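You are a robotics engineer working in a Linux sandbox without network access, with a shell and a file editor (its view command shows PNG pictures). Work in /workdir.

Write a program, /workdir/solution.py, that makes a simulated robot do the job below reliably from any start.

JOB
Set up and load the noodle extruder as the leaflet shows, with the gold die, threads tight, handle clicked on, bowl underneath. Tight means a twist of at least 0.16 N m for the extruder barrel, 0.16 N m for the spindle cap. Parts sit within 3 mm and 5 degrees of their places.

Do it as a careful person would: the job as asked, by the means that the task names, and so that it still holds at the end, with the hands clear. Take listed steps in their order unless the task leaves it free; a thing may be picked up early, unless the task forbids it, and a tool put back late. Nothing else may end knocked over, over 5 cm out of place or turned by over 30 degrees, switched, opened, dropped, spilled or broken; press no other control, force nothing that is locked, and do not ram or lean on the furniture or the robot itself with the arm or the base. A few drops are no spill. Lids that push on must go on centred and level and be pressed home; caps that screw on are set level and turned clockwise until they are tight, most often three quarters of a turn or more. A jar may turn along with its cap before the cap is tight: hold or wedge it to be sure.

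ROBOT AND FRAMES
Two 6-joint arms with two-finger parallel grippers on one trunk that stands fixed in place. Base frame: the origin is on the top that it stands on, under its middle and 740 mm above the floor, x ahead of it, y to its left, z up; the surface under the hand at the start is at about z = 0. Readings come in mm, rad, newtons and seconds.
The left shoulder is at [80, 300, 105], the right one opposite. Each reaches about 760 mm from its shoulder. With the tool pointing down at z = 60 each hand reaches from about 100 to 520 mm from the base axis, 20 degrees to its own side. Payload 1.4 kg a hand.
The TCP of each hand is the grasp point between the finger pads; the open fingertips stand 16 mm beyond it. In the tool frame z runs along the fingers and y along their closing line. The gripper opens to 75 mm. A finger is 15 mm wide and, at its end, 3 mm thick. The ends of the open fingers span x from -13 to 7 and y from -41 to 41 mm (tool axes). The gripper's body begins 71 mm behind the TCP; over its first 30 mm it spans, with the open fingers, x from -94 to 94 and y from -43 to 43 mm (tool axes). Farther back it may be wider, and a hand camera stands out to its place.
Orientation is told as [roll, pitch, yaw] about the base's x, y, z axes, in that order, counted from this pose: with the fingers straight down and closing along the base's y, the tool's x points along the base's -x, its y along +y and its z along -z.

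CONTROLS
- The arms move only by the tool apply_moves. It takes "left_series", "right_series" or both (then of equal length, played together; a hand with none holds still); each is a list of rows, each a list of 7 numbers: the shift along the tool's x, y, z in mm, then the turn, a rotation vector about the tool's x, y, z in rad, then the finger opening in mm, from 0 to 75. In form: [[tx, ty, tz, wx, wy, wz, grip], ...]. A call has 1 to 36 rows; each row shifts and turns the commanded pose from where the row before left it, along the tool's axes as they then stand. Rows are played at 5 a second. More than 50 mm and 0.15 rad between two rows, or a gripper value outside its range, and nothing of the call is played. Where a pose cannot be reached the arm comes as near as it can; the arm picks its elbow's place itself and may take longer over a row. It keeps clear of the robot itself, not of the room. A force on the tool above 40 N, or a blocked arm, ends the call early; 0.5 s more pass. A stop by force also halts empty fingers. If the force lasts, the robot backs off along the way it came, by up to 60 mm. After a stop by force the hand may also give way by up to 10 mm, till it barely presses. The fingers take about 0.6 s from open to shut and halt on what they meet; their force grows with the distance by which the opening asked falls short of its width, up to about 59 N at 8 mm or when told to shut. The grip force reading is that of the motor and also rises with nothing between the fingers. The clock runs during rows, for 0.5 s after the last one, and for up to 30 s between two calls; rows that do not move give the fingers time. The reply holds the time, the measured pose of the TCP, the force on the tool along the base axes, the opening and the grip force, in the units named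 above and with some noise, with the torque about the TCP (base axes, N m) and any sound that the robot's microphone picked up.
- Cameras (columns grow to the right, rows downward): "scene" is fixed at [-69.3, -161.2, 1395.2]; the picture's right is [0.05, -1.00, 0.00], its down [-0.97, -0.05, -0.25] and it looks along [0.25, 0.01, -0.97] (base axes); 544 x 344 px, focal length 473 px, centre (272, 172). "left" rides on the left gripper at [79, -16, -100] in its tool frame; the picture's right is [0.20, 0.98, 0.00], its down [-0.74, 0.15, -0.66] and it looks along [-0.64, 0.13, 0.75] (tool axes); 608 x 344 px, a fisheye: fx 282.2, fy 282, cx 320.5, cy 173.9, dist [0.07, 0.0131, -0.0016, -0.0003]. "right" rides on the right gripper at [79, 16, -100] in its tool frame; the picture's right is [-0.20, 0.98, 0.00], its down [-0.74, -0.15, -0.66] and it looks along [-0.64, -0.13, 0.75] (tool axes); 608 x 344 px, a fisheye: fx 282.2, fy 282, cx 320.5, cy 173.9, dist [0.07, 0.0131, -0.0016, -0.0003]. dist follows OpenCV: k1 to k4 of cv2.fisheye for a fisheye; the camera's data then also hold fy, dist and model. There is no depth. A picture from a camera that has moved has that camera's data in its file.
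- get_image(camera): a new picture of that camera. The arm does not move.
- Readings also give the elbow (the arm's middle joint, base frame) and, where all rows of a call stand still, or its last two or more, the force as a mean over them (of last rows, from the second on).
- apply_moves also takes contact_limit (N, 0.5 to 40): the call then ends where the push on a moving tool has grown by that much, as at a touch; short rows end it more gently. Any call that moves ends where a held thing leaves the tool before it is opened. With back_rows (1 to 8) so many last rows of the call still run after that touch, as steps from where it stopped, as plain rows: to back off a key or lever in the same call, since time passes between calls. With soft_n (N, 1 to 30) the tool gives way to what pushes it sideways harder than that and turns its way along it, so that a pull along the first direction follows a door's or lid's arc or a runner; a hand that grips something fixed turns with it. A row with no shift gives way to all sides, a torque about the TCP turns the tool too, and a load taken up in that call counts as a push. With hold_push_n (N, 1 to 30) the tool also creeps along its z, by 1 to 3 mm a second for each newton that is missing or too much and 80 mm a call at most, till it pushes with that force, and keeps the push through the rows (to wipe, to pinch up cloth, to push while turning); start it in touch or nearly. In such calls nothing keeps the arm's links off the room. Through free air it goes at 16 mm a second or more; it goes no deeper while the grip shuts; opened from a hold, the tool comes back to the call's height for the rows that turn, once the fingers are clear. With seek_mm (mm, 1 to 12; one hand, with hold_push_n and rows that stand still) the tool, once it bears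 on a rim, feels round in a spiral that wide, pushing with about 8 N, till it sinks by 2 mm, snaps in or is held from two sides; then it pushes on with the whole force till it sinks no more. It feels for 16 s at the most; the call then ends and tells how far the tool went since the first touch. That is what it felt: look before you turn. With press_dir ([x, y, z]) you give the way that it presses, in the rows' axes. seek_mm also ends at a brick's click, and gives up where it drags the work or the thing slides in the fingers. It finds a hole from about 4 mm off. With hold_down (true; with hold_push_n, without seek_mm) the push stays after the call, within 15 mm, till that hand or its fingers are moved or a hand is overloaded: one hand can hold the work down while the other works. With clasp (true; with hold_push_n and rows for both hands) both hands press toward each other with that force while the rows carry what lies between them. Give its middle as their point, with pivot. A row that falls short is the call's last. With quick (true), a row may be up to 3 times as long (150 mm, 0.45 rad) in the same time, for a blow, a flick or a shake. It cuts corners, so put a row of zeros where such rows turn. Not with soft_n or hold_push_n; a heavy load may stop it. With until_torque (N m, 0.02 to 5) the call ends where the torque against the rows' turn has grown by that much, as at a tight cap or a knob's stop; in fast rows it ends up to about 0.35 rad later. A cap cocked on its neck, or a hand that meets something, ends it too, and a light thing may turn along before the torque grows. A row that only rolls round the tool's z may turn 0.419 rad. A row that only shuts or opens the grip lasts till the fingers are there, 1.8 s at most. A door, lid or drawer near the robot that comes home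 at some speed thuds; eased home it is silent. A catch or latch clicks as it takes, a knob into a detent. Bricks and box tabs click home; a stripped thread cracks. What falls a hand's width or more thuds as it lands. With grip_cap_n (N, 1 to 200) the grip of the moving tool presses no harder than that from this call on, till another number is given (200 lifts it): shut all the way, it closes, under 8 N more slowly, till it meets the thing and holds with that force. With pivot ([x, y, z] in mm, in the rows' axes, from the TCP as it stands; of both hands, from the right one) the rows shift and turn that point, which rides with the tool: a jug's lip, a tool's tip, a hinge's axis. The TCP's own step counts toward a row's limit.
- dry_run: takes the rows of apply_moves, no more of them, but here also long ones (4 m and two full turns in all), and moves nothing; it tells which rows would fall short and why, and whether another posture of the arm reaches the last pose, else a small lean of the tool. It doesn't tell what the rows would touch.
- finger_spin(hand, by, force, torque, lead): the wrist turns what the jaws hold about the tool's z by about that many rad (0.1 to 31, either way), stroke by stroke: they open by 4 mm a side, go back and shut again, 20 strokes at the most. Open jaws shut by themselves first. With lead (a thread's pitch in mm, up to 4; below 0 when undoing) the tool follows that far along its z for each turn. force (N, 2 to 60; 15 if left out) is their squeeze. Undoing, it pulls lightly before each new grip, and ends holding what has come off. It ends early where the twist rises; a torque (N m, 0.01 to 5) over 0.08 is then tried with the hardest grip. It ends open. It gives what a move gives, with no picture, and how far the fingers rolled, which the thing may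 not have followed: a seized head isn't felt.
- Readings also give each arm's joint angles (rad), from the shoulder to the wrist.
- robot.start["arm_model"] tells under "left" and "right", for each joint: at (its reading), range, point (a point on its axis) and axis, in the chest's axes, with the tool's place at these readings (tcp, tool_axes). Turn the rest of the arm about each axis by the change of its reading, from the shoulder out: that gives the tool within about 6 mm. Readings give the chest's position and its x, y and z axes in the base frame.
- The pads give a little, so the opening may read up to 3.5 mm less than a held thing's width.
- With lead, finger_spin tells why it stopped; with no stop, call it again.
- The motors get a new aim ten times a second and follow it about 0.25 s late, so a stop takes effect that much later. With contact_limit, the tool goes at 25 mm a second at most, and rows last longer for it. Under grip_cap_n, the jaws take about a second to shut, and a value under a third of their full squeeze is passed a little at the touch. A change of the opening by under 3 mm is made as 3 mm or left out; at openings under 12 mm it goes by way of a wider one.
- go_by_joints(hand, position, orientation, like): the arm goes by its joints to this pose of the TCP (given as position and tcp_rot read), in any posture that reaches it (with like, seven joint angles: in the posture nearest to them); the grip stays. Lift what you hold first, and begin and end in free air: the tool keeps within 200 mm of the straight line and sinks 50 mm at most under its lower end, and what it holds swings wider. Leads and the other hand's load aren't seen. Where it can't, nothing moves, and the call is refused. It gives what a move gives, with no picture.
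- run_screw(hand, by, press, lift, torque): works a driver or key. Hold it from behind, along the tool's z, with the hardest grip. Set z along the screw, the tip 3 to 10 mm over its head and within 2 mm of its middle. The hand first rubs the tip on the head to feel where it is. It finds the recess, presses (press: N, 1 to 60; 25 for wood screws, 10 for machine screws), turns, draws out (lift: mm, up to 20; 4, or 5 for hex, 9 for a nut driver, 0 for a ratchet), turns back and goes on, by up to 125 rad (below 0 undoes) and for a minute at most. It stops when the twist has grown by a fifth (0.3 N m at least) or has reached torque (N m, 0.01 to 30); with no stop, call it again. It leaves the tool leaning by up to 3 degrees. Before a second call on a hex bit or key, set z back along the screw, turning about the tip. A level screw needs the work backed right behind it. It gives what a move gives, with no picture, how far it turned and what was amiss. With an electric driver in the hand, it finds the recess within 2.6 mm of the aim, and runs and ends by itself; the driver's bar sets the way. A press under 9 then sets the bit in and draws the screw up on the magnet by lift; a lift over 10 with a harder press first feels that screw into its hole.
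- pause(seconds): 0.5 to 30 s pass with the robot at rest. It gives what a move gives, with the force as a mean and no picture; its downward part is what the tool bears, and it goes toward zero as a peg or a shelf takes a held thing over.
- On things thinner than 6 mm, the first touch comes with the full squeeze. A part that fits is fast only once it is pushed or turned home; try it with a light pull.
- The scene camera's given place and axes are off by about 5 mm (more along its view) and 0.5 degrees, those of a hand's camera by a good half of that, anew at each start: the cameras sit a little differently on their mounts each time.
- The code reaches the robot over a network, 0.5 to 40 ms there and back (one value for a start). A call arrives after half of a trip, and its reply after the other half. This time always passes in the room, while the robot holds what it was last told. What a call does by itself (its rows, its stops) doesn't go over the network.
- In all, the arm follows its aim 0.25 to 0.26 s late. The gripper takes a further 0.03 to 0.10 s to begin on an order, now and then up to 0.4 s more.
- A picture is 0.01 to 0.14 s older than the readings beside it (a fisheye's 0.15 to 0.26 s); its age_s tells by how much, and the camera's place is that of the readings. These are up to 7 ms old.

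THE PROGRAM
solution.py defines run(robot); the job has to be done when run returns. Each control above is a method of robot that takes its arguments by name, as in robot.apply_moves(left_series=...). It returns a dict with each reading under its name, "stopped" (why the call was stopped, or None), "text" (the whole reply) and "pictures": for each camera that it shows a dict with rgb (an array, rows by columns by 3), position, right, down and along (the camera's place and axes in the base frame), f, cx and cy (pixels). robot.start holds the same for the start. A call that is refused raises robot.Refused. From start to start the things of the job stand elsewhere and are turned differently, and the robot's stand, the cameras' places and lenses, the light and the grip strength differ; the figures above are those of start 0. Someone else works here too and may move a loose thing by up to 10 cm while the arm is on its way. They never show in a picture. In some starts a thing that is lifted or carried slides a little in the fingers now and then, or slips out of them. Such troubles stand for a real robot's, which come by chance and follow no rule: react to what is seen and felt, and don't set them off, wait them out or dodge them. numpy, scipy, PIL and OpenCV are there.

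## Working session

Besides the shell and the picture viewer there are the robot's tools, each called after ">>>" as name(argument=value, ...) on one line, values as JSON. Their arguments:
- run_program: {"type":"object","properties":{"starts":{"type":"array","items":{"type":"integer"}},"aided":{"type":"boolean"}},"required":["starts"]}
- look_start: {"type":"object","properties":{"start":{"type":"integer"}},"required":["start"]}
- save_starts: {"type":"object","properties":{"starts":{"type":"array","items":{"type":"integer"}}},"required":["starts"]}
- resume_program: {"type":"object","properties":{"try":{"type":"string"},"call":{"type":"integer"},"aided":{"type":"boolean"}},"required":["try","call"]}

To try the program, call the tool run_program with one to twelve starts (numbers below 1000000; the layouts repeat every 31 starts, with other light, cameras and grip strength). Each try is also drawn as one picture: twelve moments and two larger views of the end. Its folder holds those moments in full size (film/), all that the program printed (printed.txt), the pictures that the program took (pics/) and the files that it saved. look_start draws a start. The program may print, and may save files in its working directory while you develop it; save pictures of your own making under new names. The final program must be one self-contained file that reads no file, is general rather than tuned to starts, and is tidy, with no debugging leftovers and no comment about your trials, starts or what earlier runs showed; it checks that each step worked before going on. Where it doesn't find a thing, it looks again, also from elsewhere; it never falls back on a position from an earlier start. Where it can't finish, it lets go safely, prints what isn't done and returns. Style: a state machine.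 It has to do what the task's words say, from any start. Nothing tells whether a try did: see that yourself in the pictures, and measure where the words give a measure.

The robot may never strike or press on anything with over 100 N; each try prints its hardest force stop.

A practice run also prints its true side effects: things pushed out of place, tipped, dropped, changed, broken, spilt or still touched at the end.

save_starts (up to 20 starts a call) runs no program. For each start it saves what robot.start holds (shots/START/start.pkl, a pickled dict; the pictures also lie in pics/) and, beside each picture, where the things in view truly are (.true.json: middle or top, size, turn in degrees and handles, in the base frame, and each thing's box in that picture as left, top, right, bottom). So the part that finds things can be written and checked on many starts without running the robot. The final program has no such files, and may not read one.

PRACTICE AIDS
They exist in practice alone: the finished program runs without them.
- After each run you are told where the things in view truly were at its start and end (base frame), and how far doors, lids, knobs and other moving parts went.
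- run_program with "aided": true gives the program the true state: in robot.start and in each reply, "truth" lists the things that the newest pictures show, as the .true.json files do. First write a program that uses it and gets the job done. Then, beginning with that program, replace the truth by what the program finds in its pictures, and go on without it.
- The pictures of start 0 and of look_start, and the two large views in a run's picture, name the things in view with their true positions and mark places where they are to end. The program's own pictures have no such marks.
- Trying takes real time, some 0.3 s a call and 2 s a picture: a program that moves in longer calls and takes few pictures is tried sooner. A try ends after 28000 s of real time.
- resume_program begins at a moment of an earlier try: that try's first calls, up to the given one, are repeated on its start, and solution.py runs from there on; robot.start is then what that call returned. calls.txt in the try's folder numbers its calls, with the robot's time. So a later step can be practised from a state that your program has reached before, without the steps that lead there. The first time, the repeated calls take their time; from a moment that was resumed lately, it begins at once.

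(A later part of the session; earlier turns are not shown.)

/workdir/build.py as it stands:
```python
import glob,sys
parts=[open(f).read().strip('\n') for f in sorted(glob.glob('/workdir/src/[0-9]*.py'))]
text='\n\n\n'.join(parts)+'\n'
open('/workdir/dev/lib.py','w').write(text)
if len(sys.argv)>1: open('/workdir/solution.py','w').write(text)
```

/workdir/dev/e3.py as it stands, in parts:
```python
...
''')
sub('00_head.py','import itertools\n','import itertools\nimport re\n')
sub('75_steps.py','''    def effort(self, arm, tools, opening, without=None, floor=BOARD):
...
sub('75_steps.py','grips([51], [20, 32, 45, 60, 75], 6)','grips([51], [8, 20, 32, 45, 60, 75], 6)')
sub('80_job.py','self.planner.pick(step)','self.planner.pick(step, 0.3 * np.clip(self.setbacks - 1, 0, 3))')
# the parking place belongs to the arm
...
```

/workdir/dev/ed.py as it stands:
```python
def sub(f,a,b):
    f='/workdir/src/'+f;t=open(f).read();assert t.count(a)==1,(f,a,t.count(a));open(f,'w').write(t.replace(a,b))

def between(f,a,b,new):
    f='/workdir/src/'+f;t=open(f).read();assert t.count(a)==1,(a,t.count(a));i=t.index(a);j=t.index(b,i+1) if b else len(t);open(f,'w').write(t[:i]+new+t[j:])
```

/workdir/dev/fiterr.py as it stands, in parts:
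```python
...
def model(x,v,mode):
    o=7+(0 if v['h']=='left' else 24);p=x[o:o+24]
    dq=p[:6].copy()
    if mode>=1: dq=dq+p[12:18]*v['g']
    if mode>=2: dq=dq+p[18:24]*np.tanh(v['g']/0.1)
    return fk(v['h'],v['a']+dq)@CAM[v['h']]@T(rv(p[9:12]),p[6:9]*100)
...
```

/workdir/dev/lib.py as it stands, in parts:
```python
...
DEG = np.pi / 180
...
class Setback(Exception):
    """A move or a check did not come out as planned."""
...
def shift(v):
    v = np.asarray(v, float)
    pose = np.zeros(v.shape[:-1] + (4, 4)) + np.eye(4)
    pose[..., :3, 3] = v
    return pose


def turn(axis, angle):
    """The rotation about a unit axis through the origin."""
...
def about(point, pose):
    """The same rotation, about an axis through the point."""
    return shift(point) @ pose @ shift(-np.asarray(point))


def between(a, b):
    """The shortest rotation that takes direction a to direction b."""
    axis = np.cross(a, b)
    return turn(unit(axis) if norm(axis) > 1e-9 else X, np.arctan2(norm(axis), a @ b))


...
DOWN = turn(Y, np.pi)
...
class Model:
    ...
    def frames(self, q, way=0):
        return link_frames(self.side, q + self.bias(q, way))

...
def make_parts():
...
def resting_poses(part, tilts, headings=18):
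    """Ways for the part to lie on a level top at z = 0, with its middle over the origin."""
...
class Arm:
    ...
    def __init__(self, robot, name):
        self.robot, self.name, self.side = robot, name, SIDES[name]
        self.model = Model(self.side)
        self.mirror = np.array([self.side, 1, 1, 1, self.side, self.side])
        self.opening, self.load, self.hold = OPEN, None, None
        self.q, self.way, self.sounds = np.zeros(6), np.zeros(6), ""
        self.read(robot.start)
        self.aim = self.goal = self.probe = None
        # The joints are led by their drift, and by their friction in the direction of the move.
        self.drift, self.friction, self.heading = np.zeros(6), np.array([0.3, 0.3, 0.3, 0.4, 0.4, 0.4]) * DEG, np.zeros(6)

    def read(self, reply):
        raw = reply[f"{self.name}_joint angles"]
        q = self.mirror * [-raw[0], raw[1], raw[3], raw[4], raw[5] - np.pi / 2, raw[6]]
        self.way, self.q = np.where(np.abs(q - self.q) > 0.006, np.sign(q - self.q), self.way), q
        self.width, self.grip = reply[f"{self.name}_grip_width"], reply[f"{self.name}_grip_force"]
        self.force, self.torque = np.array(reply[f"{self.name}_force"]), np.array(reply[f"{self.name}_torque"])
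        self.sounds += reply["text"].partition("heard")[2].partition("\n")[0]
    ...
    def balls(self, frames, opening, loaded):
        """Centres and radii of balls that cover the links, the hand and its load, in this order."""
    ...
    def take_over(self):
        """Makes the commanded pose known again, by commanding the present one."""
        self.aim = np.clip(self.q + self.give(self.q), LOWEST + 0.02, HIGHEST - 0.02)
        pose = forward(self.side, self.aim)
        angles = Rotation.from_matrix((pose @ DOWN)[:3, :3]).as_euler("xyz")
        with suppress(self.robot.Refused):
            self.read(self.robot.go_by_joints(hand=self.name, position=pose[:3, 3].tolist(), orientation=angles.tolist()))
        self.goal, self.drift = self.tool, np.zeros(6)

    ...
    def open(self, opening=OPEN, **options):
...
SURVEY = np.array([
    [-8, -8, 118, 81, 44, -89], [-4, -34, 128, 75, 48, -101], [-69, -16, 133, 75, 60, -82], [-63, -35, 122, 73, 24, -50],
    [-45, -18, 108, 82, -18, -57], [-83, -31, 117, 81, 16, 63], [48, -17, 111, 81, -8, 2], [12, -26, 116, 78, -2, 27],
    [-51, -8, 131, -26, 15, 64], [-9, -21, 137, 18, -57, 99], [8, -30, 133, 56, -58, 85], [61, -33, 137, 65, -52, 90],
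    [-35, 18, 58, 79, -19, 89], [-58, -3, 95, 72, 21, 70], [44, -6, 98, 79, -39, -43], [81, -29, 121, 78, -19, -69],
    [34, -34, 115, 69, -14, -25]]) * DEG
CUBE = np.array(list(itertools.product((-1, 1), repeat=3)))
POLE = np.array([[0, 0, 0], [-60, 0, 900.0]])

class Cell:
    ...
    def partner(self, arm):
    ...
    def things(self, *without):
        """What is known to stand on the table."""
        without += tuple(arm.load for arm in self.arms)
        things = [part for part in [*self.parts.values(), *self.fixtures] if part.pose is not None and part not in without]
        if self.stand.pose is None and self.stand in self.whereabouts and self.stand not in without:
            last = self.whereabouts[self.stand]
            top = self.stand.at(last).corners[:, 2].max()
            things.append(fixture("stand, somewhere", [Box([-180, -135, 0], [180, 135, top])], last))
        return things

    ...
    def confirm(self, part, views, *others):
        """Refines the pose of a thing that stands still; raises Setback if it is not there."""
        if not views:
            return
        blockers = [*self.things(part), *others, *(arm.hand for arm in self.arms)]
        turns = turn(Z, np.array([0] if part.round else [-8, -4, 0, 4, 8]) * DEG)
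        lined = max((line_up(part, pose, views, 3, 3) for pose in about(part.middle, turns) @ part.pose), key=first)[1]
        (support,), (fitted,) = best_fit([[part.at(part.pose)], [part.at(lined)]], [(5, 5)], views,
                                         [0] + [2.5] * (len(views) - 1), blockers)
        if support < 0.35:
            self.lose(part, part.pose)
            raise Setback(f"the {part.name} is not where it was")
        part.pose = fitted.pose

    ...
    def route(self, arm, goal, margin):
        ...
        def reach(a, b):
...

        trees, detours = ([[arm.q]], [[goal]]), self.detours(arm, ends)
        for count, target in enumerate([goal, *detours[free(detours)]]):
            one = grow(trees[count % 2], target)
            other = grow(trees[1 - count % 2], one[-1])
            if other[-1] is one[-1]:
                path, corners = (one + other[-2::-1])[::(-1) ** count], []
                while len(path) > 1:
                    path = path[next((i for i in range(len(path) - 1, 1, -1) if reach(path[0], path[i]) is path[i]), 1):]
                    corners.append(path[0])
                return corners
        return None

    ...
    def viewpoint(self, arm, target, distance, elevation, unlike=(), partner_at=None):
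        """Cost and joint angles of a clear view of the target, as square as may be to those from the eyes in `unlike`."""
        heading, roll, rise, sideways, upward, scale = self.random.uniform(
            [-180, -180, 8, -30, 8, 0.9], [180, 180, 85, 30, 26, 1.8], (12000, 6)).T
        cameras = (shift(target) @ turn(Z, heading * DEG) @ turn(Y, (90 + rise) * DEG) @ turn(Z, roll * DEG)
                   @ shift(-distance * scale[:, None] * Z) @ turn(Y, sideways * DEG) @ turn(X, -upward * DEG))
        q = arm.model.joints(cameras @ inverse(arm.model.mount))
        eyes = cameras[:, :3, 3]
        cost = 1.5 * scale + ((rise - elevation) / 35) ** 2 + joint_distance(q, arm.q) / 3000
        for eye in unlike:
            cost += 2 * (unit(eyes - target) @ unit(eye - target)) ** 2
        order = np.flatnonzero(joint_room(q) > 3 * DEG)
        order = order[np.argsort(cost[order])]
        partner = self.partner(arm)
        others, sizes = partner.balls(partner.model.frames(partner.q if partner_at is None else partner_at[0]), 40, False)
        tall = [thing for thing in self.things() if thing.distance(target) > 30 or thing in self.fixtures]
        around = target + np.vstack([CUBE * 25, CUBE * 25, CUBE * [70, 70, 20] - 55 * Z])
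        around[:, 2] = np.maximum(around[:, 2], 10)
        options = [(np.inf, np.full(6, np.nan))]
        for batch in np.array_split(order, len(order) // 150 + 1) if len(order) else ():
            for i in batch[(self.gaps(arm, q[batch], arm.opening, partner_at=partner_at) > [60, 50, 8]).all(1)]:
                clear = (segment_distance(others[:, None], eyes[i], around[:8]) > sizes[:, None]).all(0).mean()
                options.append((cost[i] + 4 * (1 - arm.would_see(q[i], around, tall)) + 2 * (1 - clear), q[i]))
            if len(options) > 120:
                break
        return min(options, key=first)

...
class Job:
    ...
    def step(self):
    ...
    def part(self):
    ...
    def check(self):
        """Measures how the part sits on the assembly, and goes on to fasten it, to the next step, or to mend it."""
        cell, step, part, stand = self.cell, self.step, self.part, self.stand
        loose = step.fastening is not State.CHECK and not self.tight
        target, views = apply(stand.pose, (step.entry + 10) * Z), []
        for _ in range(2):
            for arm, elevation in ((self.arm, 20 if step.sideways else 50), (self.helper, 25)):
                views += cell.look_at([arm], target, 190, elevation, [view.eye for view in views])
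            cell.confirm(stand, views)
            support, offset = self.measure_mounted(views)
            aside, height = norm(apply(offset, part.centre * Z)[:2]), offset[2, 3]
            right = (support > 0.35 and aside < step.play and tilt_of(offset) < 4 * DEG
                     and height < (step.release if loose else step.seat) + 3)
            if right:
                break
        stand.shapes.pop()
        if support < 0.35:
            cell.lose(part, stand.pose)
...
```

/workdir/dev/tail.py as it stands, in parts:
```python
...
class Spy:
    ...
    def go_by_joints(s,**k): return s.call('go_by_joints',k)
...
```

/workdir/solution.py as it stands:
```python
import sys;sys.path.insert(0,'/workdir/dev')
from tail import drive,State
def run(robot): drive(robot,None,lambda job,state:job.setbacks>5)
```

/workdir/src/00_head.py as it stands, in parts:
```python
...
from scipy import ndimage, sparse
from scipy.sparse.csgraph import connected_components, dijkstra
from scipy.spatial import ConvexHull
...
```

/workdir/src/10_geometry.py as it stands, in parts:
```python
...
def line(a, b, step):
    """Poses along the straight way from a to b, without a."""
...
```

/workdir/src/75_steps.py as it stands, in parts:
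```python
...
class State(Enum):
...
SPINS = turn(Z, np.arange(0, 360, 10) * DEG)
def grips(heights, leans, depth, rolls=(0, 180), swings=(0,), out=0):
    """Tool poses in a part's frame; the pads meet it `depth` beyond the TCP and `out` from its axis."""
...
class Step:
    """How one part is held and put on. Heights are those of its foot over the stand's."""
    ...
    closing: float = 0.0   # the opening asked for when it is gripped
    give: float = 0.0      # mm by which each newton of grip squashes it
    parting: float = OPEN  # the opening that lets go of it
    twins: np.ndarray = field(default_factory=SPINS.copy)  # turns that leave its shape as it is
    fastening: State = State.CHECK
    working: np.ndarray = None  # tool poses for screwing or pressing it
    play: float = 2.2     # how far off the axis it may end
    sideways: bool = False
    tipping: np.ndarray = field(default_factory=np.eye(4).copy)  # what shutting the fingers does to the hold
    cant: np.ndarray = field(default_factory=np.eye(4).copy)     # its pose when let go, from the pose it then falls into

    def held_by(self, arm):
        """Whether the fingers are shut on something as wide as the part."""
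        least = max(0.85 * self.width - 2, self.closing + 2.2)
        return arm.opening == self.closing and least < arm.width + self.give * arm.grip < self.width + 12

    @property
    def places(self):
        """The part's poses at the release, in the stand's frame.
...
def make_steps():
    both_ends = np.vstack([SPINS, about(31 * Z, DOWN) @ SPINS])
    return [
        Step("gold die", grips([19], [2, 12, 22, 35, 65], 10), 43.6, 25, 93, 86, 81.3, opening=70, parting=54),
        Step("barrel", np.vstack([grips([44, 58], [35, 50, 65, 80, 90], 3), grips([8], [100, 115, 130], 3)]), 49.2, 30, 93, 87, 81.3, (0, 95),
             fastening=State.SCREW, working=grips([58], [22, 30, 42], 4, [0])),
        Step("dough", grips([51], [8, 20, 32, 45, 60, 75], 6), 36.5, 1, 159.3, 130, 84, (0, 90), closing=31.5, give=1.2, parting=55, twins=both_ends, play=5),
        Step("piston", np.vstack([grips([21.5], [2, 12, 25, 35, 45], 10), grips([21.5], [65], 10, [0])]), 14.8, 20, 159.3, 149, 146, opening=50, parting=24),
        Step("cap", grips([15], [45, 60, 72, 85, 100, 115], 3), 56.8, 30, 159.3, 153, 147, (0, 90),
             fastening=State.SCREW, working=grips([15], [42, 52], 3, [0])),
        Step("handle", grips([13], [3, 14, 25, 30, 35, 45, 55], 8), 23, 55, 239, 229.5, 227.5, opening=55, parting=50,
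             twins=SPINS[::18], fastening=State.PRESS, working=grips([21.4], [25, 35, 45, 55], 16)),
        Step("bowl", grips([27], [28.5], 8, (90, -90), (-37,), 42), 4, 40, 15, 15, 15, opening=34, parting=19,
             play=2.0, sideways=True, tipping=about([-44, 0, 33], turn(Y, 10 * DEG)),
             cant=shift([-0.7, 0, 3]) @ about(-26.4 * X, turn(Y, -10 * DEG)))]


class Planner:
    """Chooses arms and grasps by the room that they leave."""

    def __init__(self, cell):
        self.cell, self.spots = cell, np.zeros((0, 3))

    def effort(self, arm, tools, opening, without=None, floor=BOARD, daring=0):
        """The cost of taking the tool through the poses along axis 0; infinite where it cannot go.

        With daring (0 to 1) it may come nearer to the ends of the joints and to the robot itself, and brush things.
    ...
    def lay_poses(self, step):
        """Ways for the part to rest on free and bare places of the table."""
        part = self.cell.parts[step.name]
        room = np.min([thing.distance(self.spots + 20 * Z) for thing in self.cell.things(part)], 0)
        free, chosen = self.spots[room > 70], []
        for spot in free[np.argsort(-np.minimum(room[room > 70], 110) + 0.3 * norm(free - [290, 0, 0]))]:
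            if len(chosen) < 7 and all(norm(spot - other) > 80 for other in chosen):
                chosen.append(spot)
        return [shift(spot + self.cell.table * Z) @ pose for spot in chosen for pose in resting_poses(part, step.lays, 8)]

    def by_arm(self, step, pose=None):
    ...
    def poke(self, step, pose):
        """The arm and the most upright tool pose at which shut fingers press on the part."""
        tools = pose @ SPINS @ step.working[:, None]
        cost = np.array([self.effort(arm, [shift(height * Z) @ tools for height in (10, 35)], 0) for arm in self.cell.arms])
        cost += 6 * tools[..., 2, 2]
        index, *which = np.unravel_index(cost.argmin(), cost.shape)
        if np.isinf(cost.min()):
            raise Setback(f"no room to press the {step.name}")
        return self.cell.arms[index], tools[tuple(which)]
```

```bash
cd /workdir; cat src/10_geometry.py src/20_shapes.py src/30_kinematics.py
```

```text
# ------------------------------------------------------------------ geometry

def norm(v):
    return np.sqrt((v * v).sum(-1))


def unit(v):
    return v / (norm(v)[..., None] + 1e-12)


def skew(v):
    s = np.zeros(v.shape + (3,))
    s[..., 2, 1], s[..., 0, 2], s[..., 1, 0] = v[..., 0], v[..., 1], v[..., 2]
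    return s - np.swapaxes(s, -1, -2)


def shift(v):
    v = np.asarray(v, float)
    pose = np.zeros(v.shape[:-1] + (4, 4)) + np.eye(4)
    pose[..., :3, 3] = v
    return pose


def turn(axis, angle):
    """The rotation about a unit axis through the origin."""
    angle, k = np.asarray(angle, float)[..., None, None], skew(axis)
    matrix = np.sin(angle) * k + (1 - np.cos(angle)) * (k @ k)
    pose = np.zeros(matrix.shape[:-2] + (4, 4)) + np.eye(4)
    pose[..., :3, :3] += matrix
    return pose


def spin(vector):
    return turn(unit(vector), norm(vector))


def rotvec(pose):
    return Rotation.from_matrix(pose[..., :3, :3]).as_rotvec()


def inverse(pose):
    return np.linalg.inv(pose)


def apply(pose, points):
    return np.asarray(points, float) @ np.swapaxes(pose[..., :3, :3], -1, -2) + (
        pose[..., None, :3, 3] if pose.ndim > 2 else pose[:3, 3])


def about(point, pose):
    """The same rotation, about an axis through the point."""
    return shift(point) @ pose @ shift(-np.asarray(point))


def between(a, b):
    """The shortest rotation that takes direction a to direction b."""
    axis = np.cross(a, b)
    return turn(unit(axis) if norm(axis) > 1e-9 else X, np.arctan2(norm(axis), a @ b))


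def line(a, b, step):
    """Poses along the straight way from a to b, without a."""
    twist, way = rotvec(inverse(a) @ b), b[:3, 3] - a[:3, 3]
    count = int(np.ceil(max(norm(way), 300 * norm(twist), 1e-3) / step))
    t = np.arange(1, count + 1)[:, None] / count
    return shift(t * way) @ a @ spin(t * twist)


def tilt_of(pose):
    return np.arccos(np.clip(pose[..., 2, 2], -1, 1))


def heading_of(vector):
    return np.arctan2(vector[..., 1], vector[..., 0])


def segment_distance(points, a, b):
    way = b - a
    t = np.clip(((points - a) * way).sum(-1) / (way * way).sum(-1), 0, 1)
    return norm(points - a - t[..., None] * way)
# -------------------------------------------------------------------- shapes

class Lathe:
    """A solid of revolution about z, from its profile of (radius, height)."""

    def __init__(self, profile, rims=(), at=(0, 0, 0), outline=True):
        self.profile, self.at = np.array(profile, float), np.array(at, float)
        self.rims, self.outline = rims, outline
        self.corners = apply(turn(Z, np.arange(16) * np.pi / 8), self.profile @ [X, Z]).reshape(-1, 3) + self.at

    def edges(self, eye, step):
        """Points and directions along the rims and the outline seen from eye."""
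        eye, points, along = eye - self.at, [np.zeros((0, 3))], [np.zeros((0, 3))]
        for r, z in self.profile[list(self.rims)]:
            a = np.linspace(0, 2 * np.pi, max(10, int(6.28 * r / step)), endpoint=False)
            points.append(np.c_[r * np.cos(a), r * np.sin(a), z + 0 * a])
            along.append(np.c_[-np.sin(a), np.cos(a), 0 * a])
        for (r0, z0), (r1, z1) in zip(self.profile, self.profile[1:]):
            if z1 <= z0 or not self.outline:
                continue
            cosine = (r0 - (r1 - r0) * (z0 - eye[2]) / (z1 - z0)) / (norm(eye[:2]) + 1e-9)
            count = int(np.hypot(r1 - r0, z1 - z0) / step + 0.5)
            if abs(cosine) >= 1 or not count:
                continue
            t = (np.arange(count)[:, None] + 0.5) / count
            for a in heading_of(eye) + np.arccos(cosine) * np.array([1, -1]):
                radial = np.array([np.cos(a), np.sin(a), 0])
                way = (r1 - r0) * radial + (z1 - z0) * Z
                points.append(r0 * radial + z0 * Z + t * way)
                along.append(np.tile(unit(way), (count, 1)))
        return np.vstack(points) + self.at, np.vstack(along)

    def hides(self, eye, points):
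        """Which of the points this solid hides from the eye."""
        d, e = points - eye, eye - self.at
        (r0, z0), (r1, z1) = self.profile[:-1].T[..., None], self.profile[1:].T[..., None]
        far, flat = 1 - 1.5 / norm(d), z0 == z1
        with np.errstate(all="ignore"):
            t = (z0 - e[2]) / d[:, 2]
            r = np.hypot(e[0] + t * d[:, 0], e[1] + t * d[:, 1])
            hit = flat & (t > 0) & (t < far) & ((r - r0) * (r - r1) < 0)
            slope = (r1 - r0) / (z1 - z0)
            r = r0 + slope * (e[2] - z0)
            a = d[:, 0] ** 2 + d[:, 1] ** 2 - (slope * d[:, 2]) ** 2
            b = d[:, :2] @ e[:2] - r * slope * d[:, 2]
            root = np.sqrt(b * b - a * (e[:2] @ e[:2] - r * r))
            for t in ((-b - root) / a, (root - b) / a):
                z = e[2] + t * d[:, 2]
                hit |= (t > 0) & (t < far - 0.02) & ((z - z0) * (z - z1) < 0)
        return hit.any(0)

    def distance(self, points):
        """Signed distance to the cylinder or tube around the solid."""
        p, (r, z) = points - self.at, self.profile.T
        out = np.hypot(p[..., 0], p[..., 1])
        out = np.maximum(out - r.max(), r.min() - out) if r.min() else out - r.max()
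        up = np.abs(p[..., 2] - (z.max() + z.min()) / 2) - np.ptp(z) / 2
        return np.hypot(np.maximum(out, 0), np.maximum(up, 0)) + np.minimum(np.maximum(out, up), 0)


class Convex:
    """The convex hull of some points, grown by a margin."""

    def __init__(self, corners, margin=0.0):
        self.corners = np.array(corners, float)
        self.planes = np.unique(ConvexHull(self.corners).equations.round(6), axis=0)
        self.planes[:, 3] -= margin

    def hides(self, eye, points):
        rate = (points - eye) @ self.planes[:, :3].T + 1e-12
        t = -(self.planes[:, :3] @ eye + self.planes[:, 3]) / rate
        enter = np.where(rate < 0, t, 0).max(1)
        return np.maximum(enter, 0) < np.where(rate > 0, t, 1).min(1).clip(max=1)


class Box(Convex):
    def __init__(self, low, high, drawn=True):
        super().__init__(list(itertools.product(*zip(low, high))), -0.1)
        self.low, self.high, self.drawn = np.array(low, float), np.array(high, float), drawn

    def edges(self, eye, step, shortest=30):
        points, along = [np.zeros((0, 3))], [np.zeros((0, 3))]
        for axis, size in enumerate(self.high - self.low):
            if self.drawn and size > shortest:
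                count = int(np.ceil(size / step))
                run = (np.arange(count)[:, None] + 0.5) * size / count * np.eye(3)[axis]
                starts = self.corners[self.corners[:, axis] == self.low[axis]]
                points.append((starts[:, None] + run).reshape(-1, 3))
                along.append(np.tile(np.eye(3)[axis], (len(points[-1]), 1)))
        return np.vstack(points), np.vstack(along)

    def distance(self, points):
        out = np.abs(points - (self.low + self.high) / 2) - (self.high - self.low) / 2
        return norm(np.maximum(out, 0)) + np.minimum(out.max(-1), 0)


class Bar(Box):
    """A box with rounded edges, of which only the outline shows."""

    def __init__(self, low, high, rounding):
        super().__init__(low, high)
        self.core, self.rounding = Box(self.low + rounding, self.high - rounding), rounding
        chamfered = self.core.corners[:, None] + rounding * np.vstack([np.eye(3), -np.eye(3)])
        self.planes = Convex(chamfered.reshape(-1, 3), -0.3).planes

    def edges(self, eye, step):
        points, along = self.core.edges(eye, step, 0)
        normals = unit(np.cross(along, points - eye))
        outward = np.sign(normals * (points - (self.low + self.high) / 2)).sum(1, where=along == 0)
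        return (points + self.rounding * normals * outward[:, None] / 2)[outward != 0], along[outward != 0]
# ---------------------------------------------------------------- kinematics

SIDES = {"left": 1.0, "right": -1.0}
DOWN = turn(Y, np.pi)
TOOL = DOWN @ shift([44, 0, 166.3])
LOWEST = np.array([-2.58, -1.536, 0.5, -1.536, -1.536, -2.059])
HIGHEST = np.array([2.58, 2.059, 3.054, 1.536, 1.536, 2.059])
STIFFNESS = np.array([80, 80, 80, 10, 10, 10.0])  # N m / rad
JOINT_AXES = np.array([Z, Y, Y, Y, X, Z])
# Balls that cover the links: the joint that carries each, its place in that joint's frame, and its radius.
LINK_BALLS = np.array([(1, 0, 0, 105, 40), (1, 0, 0, 185, 40), (2, 0, 0, 0, 50), (2, 49, 0, 25, 50), (2, 98, 0, 45, 45),
                       (2, 147, 0, 55, 42), (2, 196, 0, 60, 38), (3, 0, 0, 0, 42), (3, 28, 0, -42, 28),
                       (3, 70, 0, -74, 41), (4, 0, 0, 0, 36)])


def link_frames(side, q):
    """The frames of the six joints and of the tool, stacked along axis -3."""
    offsets = [[60, 300 * side, 105], [20, 0, 0], [0, 0, 264], [245, 0, 60], [0, 0, -74], [0, 0, 0]]
    steps = shift(offsets) @ turn(JOINT_AXES, q - np.array([0, 0, 90, 90, 0, 0]) * DEG)
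    frames = list(itertools.accumulate(np.moveaxis(steps, -3, 0), np.matmul))
    return np.stack(frames + [frames[-1] @ TOOL], -3)


def forward(side, q):
    return link_frames(side, q)[..., -1, :, :]


def backward(side, pose):
    """The joint angles for a tool pose; NaN where it is too far away."""
    hand = pose @ inverse(TOOL)
    wrist = hand[..., :3, 3] - [60, 300 * side, 105]
    yaw = heading_of(wrist)
    local = turn(Z, -yaw) @ hand
    pitch = np.arctan2(local[..., 0, 2], local[..., 2, 2])
    sway = -np.arcsin(np.clip(local[..., 1, 2], -1, 1))
    roll = np.arctan2(local[..., 1, 0], local[..., 1, 1])
    out = norm(wrist[..., :2]) - 20 + 74 * np.sin(pitch)
    up = wrist[..., 2] + 74 * np.cos(pitch)
    forearm = np.hypot(245, 60)
    with np.errstate(invalid="ignore"):
        bend = np.arccos((out ** 2 + up ** 2 - 264 ** 2 - forearm ** 2) / (2 * 264 * forearm))
    lift = np.arctan2(out, up) - np.arctan2(forearm * np.sin(bend), 264 + forearm * np.cos(bend))
    elbow = bend + np.arctan2(60, 245)
    return np.stack([yaw, lift, elbow, (pitch - lift - elbow) % (2 * np.pi) - np.pi, sway, roll], -1)


def joint_room(q):
    """How far the joints are from their nearest limit."""
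    return np.nan_to_num(np.minimum(q - LOWEST, HIGHEST - q).min(-1), nan=-1)


def joint_axes(frames):
    """Directions of the joints' axes, and a point on each."""
    return (frames[..., :6, :3, :3] @ JOINT_AXES[..., None])[..., 0], frames[..., :6, :3, 3]


def joint_torques(frames, point, force):
    """The torques (N m) that a force at a point puts on the joints."""
    axes, origins = joint_axes(frames)
    return (np.cross(point[..., None, :] - origins, np.asarray(force)[..., None, :]) * axes).sum(-1) / 1000


def gravity_torques(frames):
    origins = np.moveaxis(frames[..., :3, 3], -2, 0)
    hand = origins[6] + frames[..., 6, :3, :3] @ np.array([-30, 0, -90])
    masses = [(1.4, (origins[1] + origins[2]) / 2), (1.0, (origins[2] + origins[3]) / 2),
              (0.45, (origins[3] + origins[4]) / 2), (0.35, origins[4]), (0.8, hand)]
    return sum(joint_torques(frames, centre, -9.81 * mass * Z) * (np.arange(6) <= link)
               for link, (mass, centre) in enumerate(masses, 1))


def camera_mount(side):
    """The hand camera's nominal pose in the tool frame."""
    right, along = np.array([0.2025 * side, 0.9793, 0]), np.array([-0.643, 0.1335 * side, 0.7541])
    mount = shift([79, -16 * side, -100.2])
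    mount[:3, :3] = Rotation.from_matrix(np.c_[right, np.cross(along, right), along]).as_matrix()
    return mount


def hand_balls(side, opening):
    """Balls (x, y, z, radius) in the tool frame that cover the gripper."""
    finger = np.array([(4, 1.5, 14, 2), (-3, 1.5, 14, 2), (3, 2.5, 7, 3), (-8, 2.5, 7, 3), (2, 3, 0, 4),
                       (-14, 3, 0, 4), (1, 4, -8, 5), (-20, 4, -8, 5), (0, 6, -17, 7), (-28, 5, -17, 6),
                       (-1, 8, -27, 8), (-37, 7, -27, 7), (-4, 11, -38, 11), (-30, 11, -40, 11),
                       (-55, 11, -46, 11), (-85, 12, -55, 13), (-5, 12, -54, 13)]) + [0, opening / 2, 0, 0]
    body = [(x, y, -82, 15) for x in (-82, -44, -6) for y in (-30, 0, 30)]
    body += [(-44, 0, z, 31) for z in (-105, -135, -165)]
    body += [(88, -18 * side, -110, 22), (45, -9 * side, -120, 14), (10, 0, -122, 14)]
    return np.vstack([finger, finger * [1, -1, 1, 1], body])


def hand_solids(opening, margin):
    """Convex pieces in the tool frame that hide things from the hand's camera."""
    tip = [(6.6, 0, 16), (6.6, 2.8, 16), (-4, 0, 16), (-4, 2.8, 16)]
    waist = [(6.6, 0, -11), (6.6, 7.3, -11), (-28, 0, -11), (-28, 7.3, -11)]
    root = [(6.6, 0, -48), (6.6, 23, -48), (-60, 0, -48), (-60, 23, -48)]
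    slide = [(x, y, z) for x in (6.6, -97) for y in (0, 24) for z in (-48, -72)]
    pieces = [np.array(piece) + [0, opening / 2, 0] for piece in (tip + waist, waist + root, slide)]
    body = list(itertools.product((-94, 12), (-43, 43), (-101, -69)))
    return [Convex(piece * [1, s, 1], margin) for piece in pieces for s in (1, -1)] + [Convex(body, margin)]


def joint_distance(a, b):
    """Roughly how far the hand moves between two sets of joint angles."""
    return norm((a - b) * [400, 350, 350, 260, 230, 220])
```

```bash
cd /workdir; cat src/40_calibration.py; awk 'length>120{print FILENAME": "FNR": "length}' src/*.py
```

```text
# --------------------------------------------------- cameras and calibration

class Model:
    """Where an arm's tool and camera truly are at given joint readings.

    The rows of `values` are: joint offsets, bending per N m, play taken up by
    gravity, play taken up by the last move, and the error of the camera's mount.
    """
    USUAL = np.array([[0, 0.6, 0.3, 0, 0, 0], [0, 0.04, 0.05, 0.19, 0.2, 0], [0, 0, 0, 0.14, 0.19, 0],
                      [-0.11, 0, 0, 0, -0.05, -0.06], [0] * 6]) * DEG
    SPREAD = np.array([[1.5, 0.6, 0.5, 3.5, 2, 3], [1e-3, 0.02, 0.04, 0.07, 0.08, 0.05],
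                       [1e-3, 1e-3, 1e-3, 0.05, 0.05, 0.03], [0.04, 1e-3, 1e-3, 0.03, 0.03, 0.03],
                       [2.5 / DEG, 2.5 / DEG, 3.5 / DEG, 0.3, 0.3, 0.3]]) * DEG

    def __init__(self, side):
        self.side, self.table_tint = side, np.zeros(3)
        self.set_values(self.USUAL)

    def set_values(self, values):
        self.values = values
        self.mount = camera_mount(self.side) @ shift(values[4, :3]) @ spin(values[4, 3:])

    def terms(self, q, way=0):
        load = gravity_torques(link_frames(self.side, q + self.values[0]))
        return np.stack([np.ones_like(q), load - [0, 6, 5.5, 0, 0, 0], np.tanh(load / 0.08),
                         way * (np.abs(load) < 0.15)], -2)

    def bias(self, q, way=0):
        return (self.values[:4] * self.terms(q, way)).sum(-2)

    def frames(self, q, way=0):
        return link_frames(self.side, q + self.bias(q, way))

    def tool(self, q, way=0):
        return self.frames(q, way)[..., -1, :, :]

    def joints(self, pose):
        """The readings at which the tool truly is at the pose."""
        q = backward(self.side, pose)
        return q - self.bias(q - self.values[0])


class View:
    """A hand camera's picture and the state of its arm at the time."""

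    def __init__(self, picture, model, q, way, opening):
        self.rgb = np.ascontiguousarray(picture["rgb"], np.uint8)
        self.focal = np.array([picture["f"], picture["fy"]])
        self.centre, self.bend = np.array([picture["cx"], picture["cy"]]), picture["dist"]
        self.size = np.array(self.rgb.shape[1::-1])
        self.model, self.q, self.way = model, q, way
        self.hand, self.grains = hand_solids(opening, 1.3), {}
        self.place(model.tool(q, way))

    def place(self, tool):
        self.tool, self.camera = tool, tool @ self.model.mount
        self.eye = self.camera[:3, 3]

    def stretch(self, angle):
        return 1 + angle ** 2 * np.polyval(self.bend[::-1], angle ** 2)

    def project(self, points):
        local = (points - self.eye) @ self.camera[:3, :3]
        off_axis = norm(local[..., :2]) + 1e-9
        angle = np.minimum(np.arctan2(off_axis, local[..., 2]), 1.5)
        return self.centre + self.focal * local[..., :2] * (angle * self.stretch(angle) / off_axis)[..., None]

    def rays(self, pixels):
        """Unit directions in the camera's frame."""
        flat = (pixels - self.centre) / self.focal
        angle = norm(flat)
        for _ in range(8):
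            angle = norm(flat) / self.stretch(angle)
        return np.c_[unit(flat) * np.sin(angle)[:, None], np.cos(angle)]

    def sample(self, image, points):
        """The values of an image of this view at the points; zero outside of it."""
        pixels = self.project(points)
        column, row = np.moveaxis(np.clip(pixels + 0.5, 0, self.size - 1).astype(int), -1, 0)
        values = image[row, column]
        values[((pixels < 0) | (pixels > self.size - 1)).any(-1)] = 0
        return values

    def shows(self, points, blockers=()):
        """Which points lie in the picture, and not behind the hand or a blocker."""
        pixels = self.project(points)
        inside = ((pixels > 3) & (pixels < self.size - 4)).all(1) & (norm(pixels - self.centre) < 325)
        local = apply(inverse(self.tool), points)
        return inside & ~np.any([solid.hides(self.model.mount[:3, 3], local) for solid in self.hand]
                                + [other.hides(self.eye, points) for other in blockers], 0)

    def past(self, blockers, step=8):
        """The mask of the pixels that look past the hand and the blockers, down to the table."""
        grid = np.mgrid[step // 2:self.size[0]:step, step // 2:self.size[1]:step].T
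        rays = self.rays(grid.reshape(-1, 2)) @ self.camera[:3, :3].T
        far = self.eye + rays * self.eye[2] / np.maximum(-rays[:, 2:], 0.2)
        return self.shows(far, blockers).reshape(grid.shape[:2]).astype(np.uint8).repeat(step, 0).repeat(step, 1)

    @cached_property
    def free(self):
        return self.past((), 4)

    @cached_property
    def lab(self):
        return cv2.cvtColor(self.rgb.astype(np.float32) / 255, cv2.COLOR_RGB2Lab) * np.float32([1, 1.5, 1.5])

    @cached_property
    def tint(self):
        """Logarithms of red over green, blue over green, and green."""
        red, green, blue = cv2.split(np.log(cv2.GaussianBlur(self.rgb.astype(np.float32), (0, 0), 0.8) + 6))
        return np.dstack([red - green, blue - green, green])

    def grain(self, blur):
        """Nearby edges as complex numbers whose angle is twice that of their normal."""
        if blur not in self.grains:
            smooth = cv2.GaussianBlur(self.lab, (0, 0), 0.8)
            slope = cv2.Sobel(smooth, -1, 1, 0, scale=1 / 8) + 1j * cv2.Sobel(smooth, -1, 0, 1, scale=1 / 8)
            grain = (slope * slope).sum(-1)
            grain = ndimage.gaussian_filter(self.free * grain / (np.abs(grain) + 3), blur)
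            self.grains[blur] = (grain / (np.abs(grain) + 0.8 / blur)).astype(np.complex64)
        return self.grains[blur]

    def features(self):
        """Rays and descriptors of the SIFT features beside the hand."""
        sift = cv2.SIFT_create(1200, contrastThreshold=0.012)
        keys, words = sift.detectAndCompute(cv2.cvtColor(self.rgb, cv2.COLOR_RGB2GRAY),
                                            cv2.erode(self.free, np.ones((17, 17))))
        if len(keys) < 2:
            return np.tile(Z, (2, 1)), np.zeros((2, 128), np.float32)
        return self.rays(np.array([key.pt for key in keys]) - 0.25), np.sqrt(words / words.sum(1, keepdims=True))


def match_features(a, b):
    likeness = a @ b.T
    index, best = np.arange(len(a)), likeness.argmax(1)
    top, mutual = likeness[index, best], likeness.argmax(0)[best] == index
    likeness[index, best] = 0
    good = mutual & (top > 0.88) & (1 - top < 0.72 * (1 - likeness.max(1)))
    return index[good], best[good]


def agreeing(a, b):
    """Which pairs of rays fit one relative camera pose, whatever it is."""
    if len(a) >= 14:
        inliers = cv2.findEssentialMat(a[:, :2] / a[:, 2:], b[:, :2] / b[:, 2:], np.eye(3), cv2.USAC_FAST, 0.99, 0.005)[1]
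        if inliers is not None and inliers.sum() >= 13:
            return inliers.ravel() > 0
    return False


def link_tracks(views, rays, matches, tolerance):
    """Chains the matches that fit the camera poses: view, track and ray of each sighting."""
    start = np.cumsum([0] + [len(r) for r in rays])
    links = [np.zeros((0, 2), int)]
    for (i, j), (a, b) in matches.items():
        ray_a, ray_b = rays[i][a] @ views[i].camera[:3, :3].T, rays[j][b] @ views[j].camera[:3, :3].T
        base = unit(views[j].eye - views[i].eye)
        normal = unit(np.cross(base, ray_a))
        good = ((np.abs((normal * ray_b).sum(1)) < tolerance) & (ray_a @ base > ray_b @ base - tolerance)
                & ((np.cross(base, ray_b) * normal).sum(1) > 0))
        if tolerance > 0.05:
            good[good] = agreeing(rays[i][a[good]], rays[j][b[good]])
        if good.sum() >= 5:
            links.append(np.c_[a[good] + start[i], b[good] + start[j]])
    links = np.vstack(links)
    graph = sparse.coo_matrix((np.ones(len(links)), links.T), shape=(start[-1], start[-1]))
    track = connected_components(graph, directed=False)[1]
    view = np.repeat(np.arange(len(views)), np.diff(start))
    length = np.bincount(track)
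    distinct = np.bincount(np.unique(track * len(views) + view) // len(views))
    kept = np.flatnonzero(((length > 1) & (length == distinct))[track])
    kept = kept[np.argsort(track[kept], kind="stable")]
    return view[kept], np.unique(track[kept], return_inverse=True)[1], np.vstack(rays)[kept]


def camera_twists(view, slack):
    """Places a view by its model; returns how its camera moves with the model's values and its joints."""
    model = view.model
    frames = model.frames(view.q + slack, view.way)
    view.place(frames[-1])
    axes, origins = joint_axes(frames)
    joints = np.vstack([np.cross(origins, axes).T, axes.T])
    own, none = view.camera[:3, :3], np.zeros((3, 3))
    mount = np.block([[own, skew(view.eye) @ own], [none, own]])
    return np.hstack([joints * term for term in model.terms(view.q, view.way)] + [mount]), joints


def adjust_bundle(views, models, slack, sightings, scales, freedom):
    """Fits the arm models to feature tracks; returns the well-seen points.

    A point is held as a direction from its first camera and a nearness, so that
    far things help too. `slack` is each view's own small error in the joints.
    With little `freedom`, only the joint offsets are fitted.
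    """
    view, track, ray = sightings
    count, tracks, shared = len(views), track.max() + 1, 30 * len(models)
    across = unit(np.cross(ray, Y))
    basis = np.stack([across, np.cross(ray, across)], 1) * views[0].focal[0]
    total = sparse.csr_matrix((np.ones(len(track)), (track, np.arange(len(track)))))
    anchor = np.searchsorted(track, np.arange(tracks))
    spread = np.r_[Model.SPREAD[0], freedom * Model.SPREAD[1:].ravel()]
    prior = np.r_[np.tile(spread, len(models)), np.full(6 * count, 0.15 * DEG * freedom)] ** -2.0
    rows, direction = np.arange(len(track) + 1), None
    for scale in scales:
        twists = np.zeros((count, 6, len(prior)))
        for i, v in enumerate(views):
            at, own = 30 * models.index(v.model), shared + 6 * i
            twists[i, :, at:at + 30], twists[i, :, own:own + 6] = camera_twists(v, slack[i])
        twists = twists.reshape(6 * count, -1)
        cameras = np.array([v.camera for v in views])[view]
        eyes, plane = cameras[:, :3, 3], basis @ np.swapaxes(cameras[:, :3, :3], 1, 2)
        seen, offset = np.einsum("nij,nj->ni", cameras[:, :3, :3], ray), eyes[anchor][track] - eyes
        if direction is None:
            direction = seen[anchor]
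            miss, gain = (np.einsum("nij,nj->ni", plane, v) for v in (direction[track], offset))
            nearness = np.clip(-(total @ (miss * gain).sum(1)) / (total @ norm(gain) ** 2 + 1e-9), 1e-4, 1 / 80)
        near = nearness[track, None]
        sight = direction[track] + near * offset
        miss = np.einsum("nij,nj->ni", plane, unit(sight))
        error = norm(miss)
        weight = (1 + (error / scale) ** 2) ** -0.75 / max(0.5, scale / 2) * ((sight * seen).sum(1) > 0)
        slope = (plane - miss[..., None] * unit(sight)[:, None]) * (weight / norm(sight))[:, None, None]
        tangent = np.swapaxes(plane[anchor], 1, 2) / views[0].focal[0]
        by_point = np.concatenate([slope @ tangent[track], slope @ offset[..., None] / 1000], 2)
        by_camera = np.concatenate([-slope * near[..., None], slope @ skew(sight + near * eyes)], 2)
        blocks = (total @ (np.swapaxes(by_point, 1, 2) @ by_point).reshape(-1, 9)).reshape(-1, 3, 3)
        give = sparse.bsr_matrix((np.linalg.inv(blocks + 0.01 * np.eye(3)), rows[:tracks], rows[:tracks + 1]))
        by_point = sparse.bsr_matrix((by_point, track, rows)).tocsr()
        by_camera = sparse.bsr_matrix((by_camera, view, rows), shape=(2 * len(view), 6 * count)).tocsr()
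        residual, coupling = (miss * weight[:, None]).ravel(), by_camera.T @ by_point
        normal = (by_camera.T @ by_camera - coupling @ give @ coupling.T).toarray()
        gradient = by_camera.T @ residual - coupling @ (give @ (by_point.T @ residual))
        state = np.concatenate([(m.values - m.USUAL).ravel() for m in models] + [slack.ravel()])
        step = -np.linalg.solve(twists.T @ normal @ twists + np.diag(prior), twists.T @ gradient + prior * state)
        for model, change in zip(models, step[:shared].reshape(-1, 5, 6)):
            model.set_values(model.values + change)
        slack += step[shared:].reshape(-1, 6)
        moved = twists @ step
        change = -(give @ (by_point.T @ residual + coupling.T @ moved)).reshape(-1, 3)
        moved = moved.reshape(-1, 6)[view[anchor]]
        nearness = nearness + change[:, 2] / 1000
        direction = (direction + np.einsum("nij,nj->ni", tangent, change[:, :2])
                     - nearness[:, None] * (moved[:, :3] + np.cross(moved[:, 3:], eyes[anchor])))
        nearness, direction = np.clip(nearness / norm(direction), -1e-3, 1 / 60), unit(direction)
    parallax = nearness * np.maximum.reduceat(norm(np.cross(offset, direction[track])), anchor)
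    good = (total @ (error > 1.0) == 0) & (parallax > 0.25)
    return (eyes[anchor] + direction / np.maximum(nearness, 1e-5)[:, None])[good], np.bincount(track)[good]


def calibrate(views, models):
    """Fits the arm models to the views; returns feature points and how often each was seen."""
    rays, words = zip(*(view.features() for view in views))
    matches = {(i, j): match_features(words[i], words[j]) for i, j in itertools.combinations(range(len(views)), 2)}
    slack = np.zeros((len(views), 6))
    for tolerance, scales, freedom in ((0.25, (40, 30, 20, 12, 8, 5, 3), 0.03), (0.06, (8, 5, 4, 3, 3), 0.1),
                                       (0.025, (3, 2, 2, 1.5, 1.5), 0.6), (0.01, (1.5, 1, 1, 1, 1), 1)):
        sightings = link_tracks(views, rays, matches, tolerance)
        if len(sightings[0]) < 100:
            raise Setback("too few features to calibrate the arms")
        points, seen = adjust_bundle(views, models, slack, sightings, scales, freedom)
    for view, own in zip(views, slack):
        view.place(view.model.tool(view.q + own, view.way))
    return points, seen
src/40_calibration.py: 145: 122
src/60_arm.py: 19: 122
src/60_arm.py: 62: 122
src/70_cell.py: 5: 121
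src/70_cell.py: 30: 123
src/70_cell.py: 125: 121
src/70_cell.py: 146: 122
src/70_cell.py: 159: 122
src/75_steps.py: 44: 121
src/75_steps.py: 73: 142
src/75_steps.py: 75: 158
src/75_steps.py: 76: 157
src/75_steps.py: 132: 122
src/75_steps.py: 193: 124
```

```bash
cd /workdir; grep -hE "^-?[0-9]\.[0-9]+ " runs/060*/out.txt | sed 's/\[.*//' | cut -c1-230; grep -h "push\|heard" runs/060_start14[79]/out.txt | cut -c1-120
```

```text
0.28 0.35 0.29 0.48 
0.59 0.48 
0.23 0.4 0.32 
0.25 0.29 0.28 0.23 0.16 0.17 0.17 0.29 0.39 0.47 
0.3 0.27 0.31 0.44 
0.35 0.28 0.38 0.28 
0.09 0.06 0.33 0.28 0.36 0.29 
0.29 0.35 0.25 0.35 0.42 
0.17 0.28 0.35 0.36 
0.27 0.2 0.1 0.25 0.29 0.25 0.26 0.6 0.53 
0.33 0.3 0.3 0.45 
0.34 0.52 
0.25 0.34 0.28 0.28 0.29 
0.29 0.32 0.4 
0.12 0.15 0.4 0.54 
[688]    push -4.0 F [-0.7 -0.7  3.3] off [-0.3  0.2  0.1]
[689]    push -7.0 F [-0.2 -1.5  9.3] off [-0.6  0.2 -0.9]
[690]    push -10.0 F [-0.5 -2.   9.6] off [-0.2 -0.3 -2.8]
[691]    push -13.0 F [ 1.8 -0.7  9.4] off [-1.2 -1.5 -4.5]
[692]   TEXT heard: snap
[692]   heard : snap
[692]    push -16.0 F [ 0.5 -2.3 14.3] off [-1.7 -0.1 -5.5]
[693]    push -8.0 F [0.6 0.3 5.5] off [-1.1 -0.5 -1.5]
[713]    push -4.0 F [0.3 4.1 6.7] off [-1.2  0.1 -1. ]
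[714]    push -7.0 F [0.7 3.1 8.2] off [-1.6  0.  -2.4]
[715]    push -10.0 F [-1.3 -0.4 10. ] off [-1.9 -0.3 -3.3]
[716]   TEXT heard: snap
[716]   heard : snap
[716]    push -13.0 F [-1.5 -2.1  9.5] off [-2.6 -1.  -5.4]
[717]    push -6.5 F [-2.  0.  3.] off [-1.3  0.  -3. ]
```

```bash
cd /workdir/dev; python3 - <<'E'
from ed import *
sub('40_calibration.py','''        inliers = cv2.findEssentialMat(a[:, :2] / a[:, 2:], b[:, :2] / b[:, 2:], np.eye(3), cv2.USAC_FAST, 0.99, 0.005)[1]
''','''        flat_a, flat_b = a[:, :2] / a[:, 2:], b[:, :2] / b[:, 2:]
        inliers = cv2.findEssentialMat(flat_a, flat_b, np.eye(3), cv2.USAC_FAST, 0.99, 0.005)[1]
''')
sub('60_arm.py','''        self.drift, self.friction, self.heading = np.zeros(6), np.array([0.3, 0.3, 0.3, 0.4, 0.4, 0.4]) * DEG, np.zeros(6)
''','''        self.drift, self.heading = np.zeros(6), np.zeros(6)
        self.friction = np.array([0.3, 0.3, 0.3, 0.4, 0.4, 0.4]) * DEG
''')
sub('60_arm.py','''        angles = Rotation.from_matrix((pose @ DOWN)[:3, :3]).as_euler("xyz")
        with suppress(self.robot.Refused):
            self.read(self.robot.go_by_joints(hand=self.name, position=pose[:3, 3].tolist(), orientation=angles.tolist()))
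''','''        angles = Rotation.from_matrix((pose @ DOWN)[:3, :3]).as_euler("xyz").tolist()
        with suppress(self.robot.Refused):
            self.read(self.robot.go_by_joints(hand=self.name, position=pose[:3, 3].tolist(), orientation=angles))
''')
between('70_cell.py','''    [-8, -8, 118''','''CUBE =''','''    [-8, -8, 118, 81, 44, -89], [-4, -34, 128, 75, 48, -101], [-69, -16, 133, 75, 60, -82],
    [-63, -35, 122, 73, 24, -50], [-45, -18, 108, 82, -18, -57], [-83, -31, 117, 81, 16, 63],
    [48, -17, 111, 81, -8, 2], [12, -26, 116, 78, -2, 27], [-51, -8, 131, -26, 15, 64],
    [-9, -21, 137, 18, -57, 99], [8, -30, 133, 56, -58, 85], [61, -33, 137, 65, -52, 90],
    [-35, 18, 58, 79, -19, 89], [-58, -3, 95, 72, 21, 70], [44, -6, 98, 79, -39, -43],
    [81, -29, 121, 78, -19, -69], [34, -34, 115, 69, -14, -25]]) * DEG
''')
sub('70_cell.py','''        things = [part for part in [*self.parts.values(), *self.fixtures] if part.pose is not None and part not in without]
''','''        things = [part for part in self.parts.values() if part.pose is not None and part not in without] + self.fixtures
''')
sub('70_cell.py','''                    path = path[next((i for i in range(len(path) - 1, 1, -1) if reach(path[0], path[i]) is path[i]), 1):]
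''','''                    shortcuts = (i for i in range(len(path) - 1, 1, -1) if reach(path[0], path[i]) is path[i])
                    path = path[next(shortcuts, 1):]
''')
sub('70_cell.py','''"""Cost and joint angles of a clear view of the target, as square as may be to those from the eyes in `unlike`."""''','''"""Cost and joint angles of a clear view of the target, as square as may be to the eyes in `unlike`."""''')
sub('70_cell.py','''        others, sizes = partner.balls(partner.model.frames(partner.q if partner_at is None else partner_at[0]), 40, False)
''','''        frames = partner.model.frames(partner.q if partner_at is None else partner_at[0])
        others, sizes = partner.balls(frames, 40, False)
''')
sub('75_steps.py','''    tipping: np.ndarray = field(default_factory=np.eye(4).copy)  # what shutting the fingers does to the hold
    cant: np.ndarray = field(default_factory=np.eye(4).copy)     # its pose when let go, from the pose it then falls into
''','''    tipping: np.ndarray = field(default_factory=np.eye(4).copy)  # what shutting the fingers does to the hold
    cant: np.ndarray = field(default_factory=np.eye(4).copy)     # its pose when let go, from the one it falls into
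''')
between('75_steps.py','''        Step("gold die"''','''class Planner''','''        Step("gold die", grips([19], [2, 12, 22, 35, 65], 10),
             width=43.6, force=25, entry=93, release=86, seat=81.3, opening=70, parting=54),
        Step("barrel", np.vstack([grips([44, 58], [35, 50, 65, 80, 90], 3), grips([8], [100, 115, 130], 3)]),
             width=49.2, force=30, entry=93, release=87, seat=81.3, lays=(0, 95),
             fastening=State.SCREW, working=grips([58], [22, 30, 42], 4, [0])),
        Step("dough", grips([51], [8, 20, 32, 45, 60, 75], 6),
             width=36.5, force=1, entry=159.3, release=130, seat=84, lays=(0, 90),
             closing=31.5, give=1.2, parting=55, twins=both_ends, play=5),
        Step("piston", np.vstack([grips([21.5], [2, 12, 25, 35, 45], 10), grips([21.5], [65], 10, [0])]),
             width=14.8, force=20, entry=159.3, release=149, seat=146, opening=50, parting=24),
        Step("cap", grips([15], [45, 60, 72, 85, 100, 115], 3),
             width=56.8, force=30, entry=159.3, release=153, seat=147, lays=(0, 90),
             fastening=State.SCREW, working=grips([15], [42, 52], 3, [0])),
        Step("handle", grips([13], [3, 14, 25, 30, 35, 45, 55], 8),
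             width=23, force=55, entry=239, release=229.5, seat=227.5, opening=55, parting=50, twins=SPINS[::18],
             fastening=State.PRESS, working=grips([21.4], [25, 35, 45, 55], 16)),
        Step("bowl", grips([27], [28.5], 8, (90, -90), (-37,), 42),
             width=4, force=40, entry=15, release=15, seat=15, opening=34, parting=19, play=2.0, sideways=True,
             tipping=about([-44, 0, 33], turn(Y, 10 * DEG)),
             cant=shift([-0.7, 0, 3]) @ about(-26.4 * X, turn(Y, -10 * DEG)))]


''')
sub('75_steps.py','''        return [shift(spot + self.cell.table * Z) @ pose for spot in chosen for pose in resting_poses(part, step.lays, 8)]
''','''        poses = resting_poses(part, step.lays, 8)
        return [shift(spot + self.cell.table * Z) @ pose for spot in chosen for pose in poses]
''')
sub('75_steps.py','''        cost = np.array([self.effort(arm, [shift(height * Z) @ tools for height in (10, 35)], 0) for arm in self.cell.arms])
        cost += 6 * tools[..., 2, 2]
''','''        above = [shift(height * Z) @ tools for height in (10, 35)]
        cost = np.array([self.effort(arm, above, 0) for arm in self.cell.arms]) + 6 * tools[..., 2, 2]
''')
sub('80_job.py','''            cell.confirm(stand, views)
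            support, offset''','''            if not views:
                raise Setback(f"there is no view of the {step.name}")
            cell.confirm(stand, views)
            support, offset''')
E
cd ..; python3 build.py; awk 'length>120{print FILENAME": "FNR": "length}' src/*.py; python3 -m pyflakes dev/lib.py 2>&1 | head; python3 - <<'E'
import ast,re
t=open('/workdir/dev/lib.py').read();T=ast.parse(t)
names=[n.id for n in ast.walk(T) if isinstance(n,ast.Name) and isinstance(n.ctx,ast.Load)]+[n.attr for n in ast.walk(T) if isinstance(n,ast.Attribute) and isinstance(n.ctx,ast.Load)]
for n in ast.walk(T):
    if isinstance(n,(ast.Import,ast.ImportFrom)):
        for a in n.names:
            if (a.asname or a.name) not in names: print('import',a.name)
    if isinstance(n,(ast.FunctionDef,ast.ClassDef)) and n.name not in names and not n.name.startswith('__'): print('def',n.name)
    if isinstance(n,ast.FunctionDef):
        loc=[m.id for m in ast.walk(n) if isinstance(m,ast.Name) and isinstance(m.ctx,ast.Load)]
        for a in n.args.args:
            if a.arg not in loc and a.arg!='self': print('arg',n.name,a.arg)
        for m in ast.walk(n):
            if isinstance(m,ast.Name) and isinstance(m.ctx,ast.Store) and m.id not in loc and m.id!='_': print('local',n.name,m.id)
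    if isinstance(n,ast.Attribute) and isinstance(n.ctx,ast.Store) and n.attr not in names: print('attr',n.attr)
for n in T.body:
    if isinstance(n,ast.Assign):
        for m in ast.walk(n):
            if isinstance(m,ast.Name) and isinstance(m.ctx,ast.Store) and m.id not in names: print('const',m.id)
E
grep -n "outline" dev/lib.py
```

```text
python3.13: No module named pyflakes
import dijkstra
def between
arg edges eye
def survey
def find
def carry
def screw
def press
def check
def recover
def finish
123:    def __init__(self, profile, rims=(), at=(0, 0, 0), outline=True):
125:        self.rims, self.outline = rims, outline
129:        """Points and directions along the rims and the outline seen from eye."""
136:            if z1 <= z0 or not self.outline:
215:    """A box with rounded edges, of which only the outline shows."""
```

```bash
cd /workdir/dev; python3 - <<'E'
from ed import *
sub('00_head.py','connected_components, dijkstra','connected_components')
between('10_geometry.py','def between(a, b):','def line(','')
sub('20_shapes.py',', at=(0, 0, 0), outline=True):\n        self.profile, self.at = np.array(profile, float), np.array(at, float)\n        self.rims, self.outline = rims, outline\n',', at=(0, 0, 0)):\n        self.profile, self.rims, self.at = np.array(profile, float), rims, np.array(at, float)\n')
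sub('20_shapes.py','z1 <= z0 or not self.outline','z1 <= z0')
E
cd ..; python3 build.py x; python3 -c "import solution; solution.make_steps(); solution.make_parts(); print('ok')"; wc solution.py
```

```text
ok
  2027  12857 103344 solution.py
```

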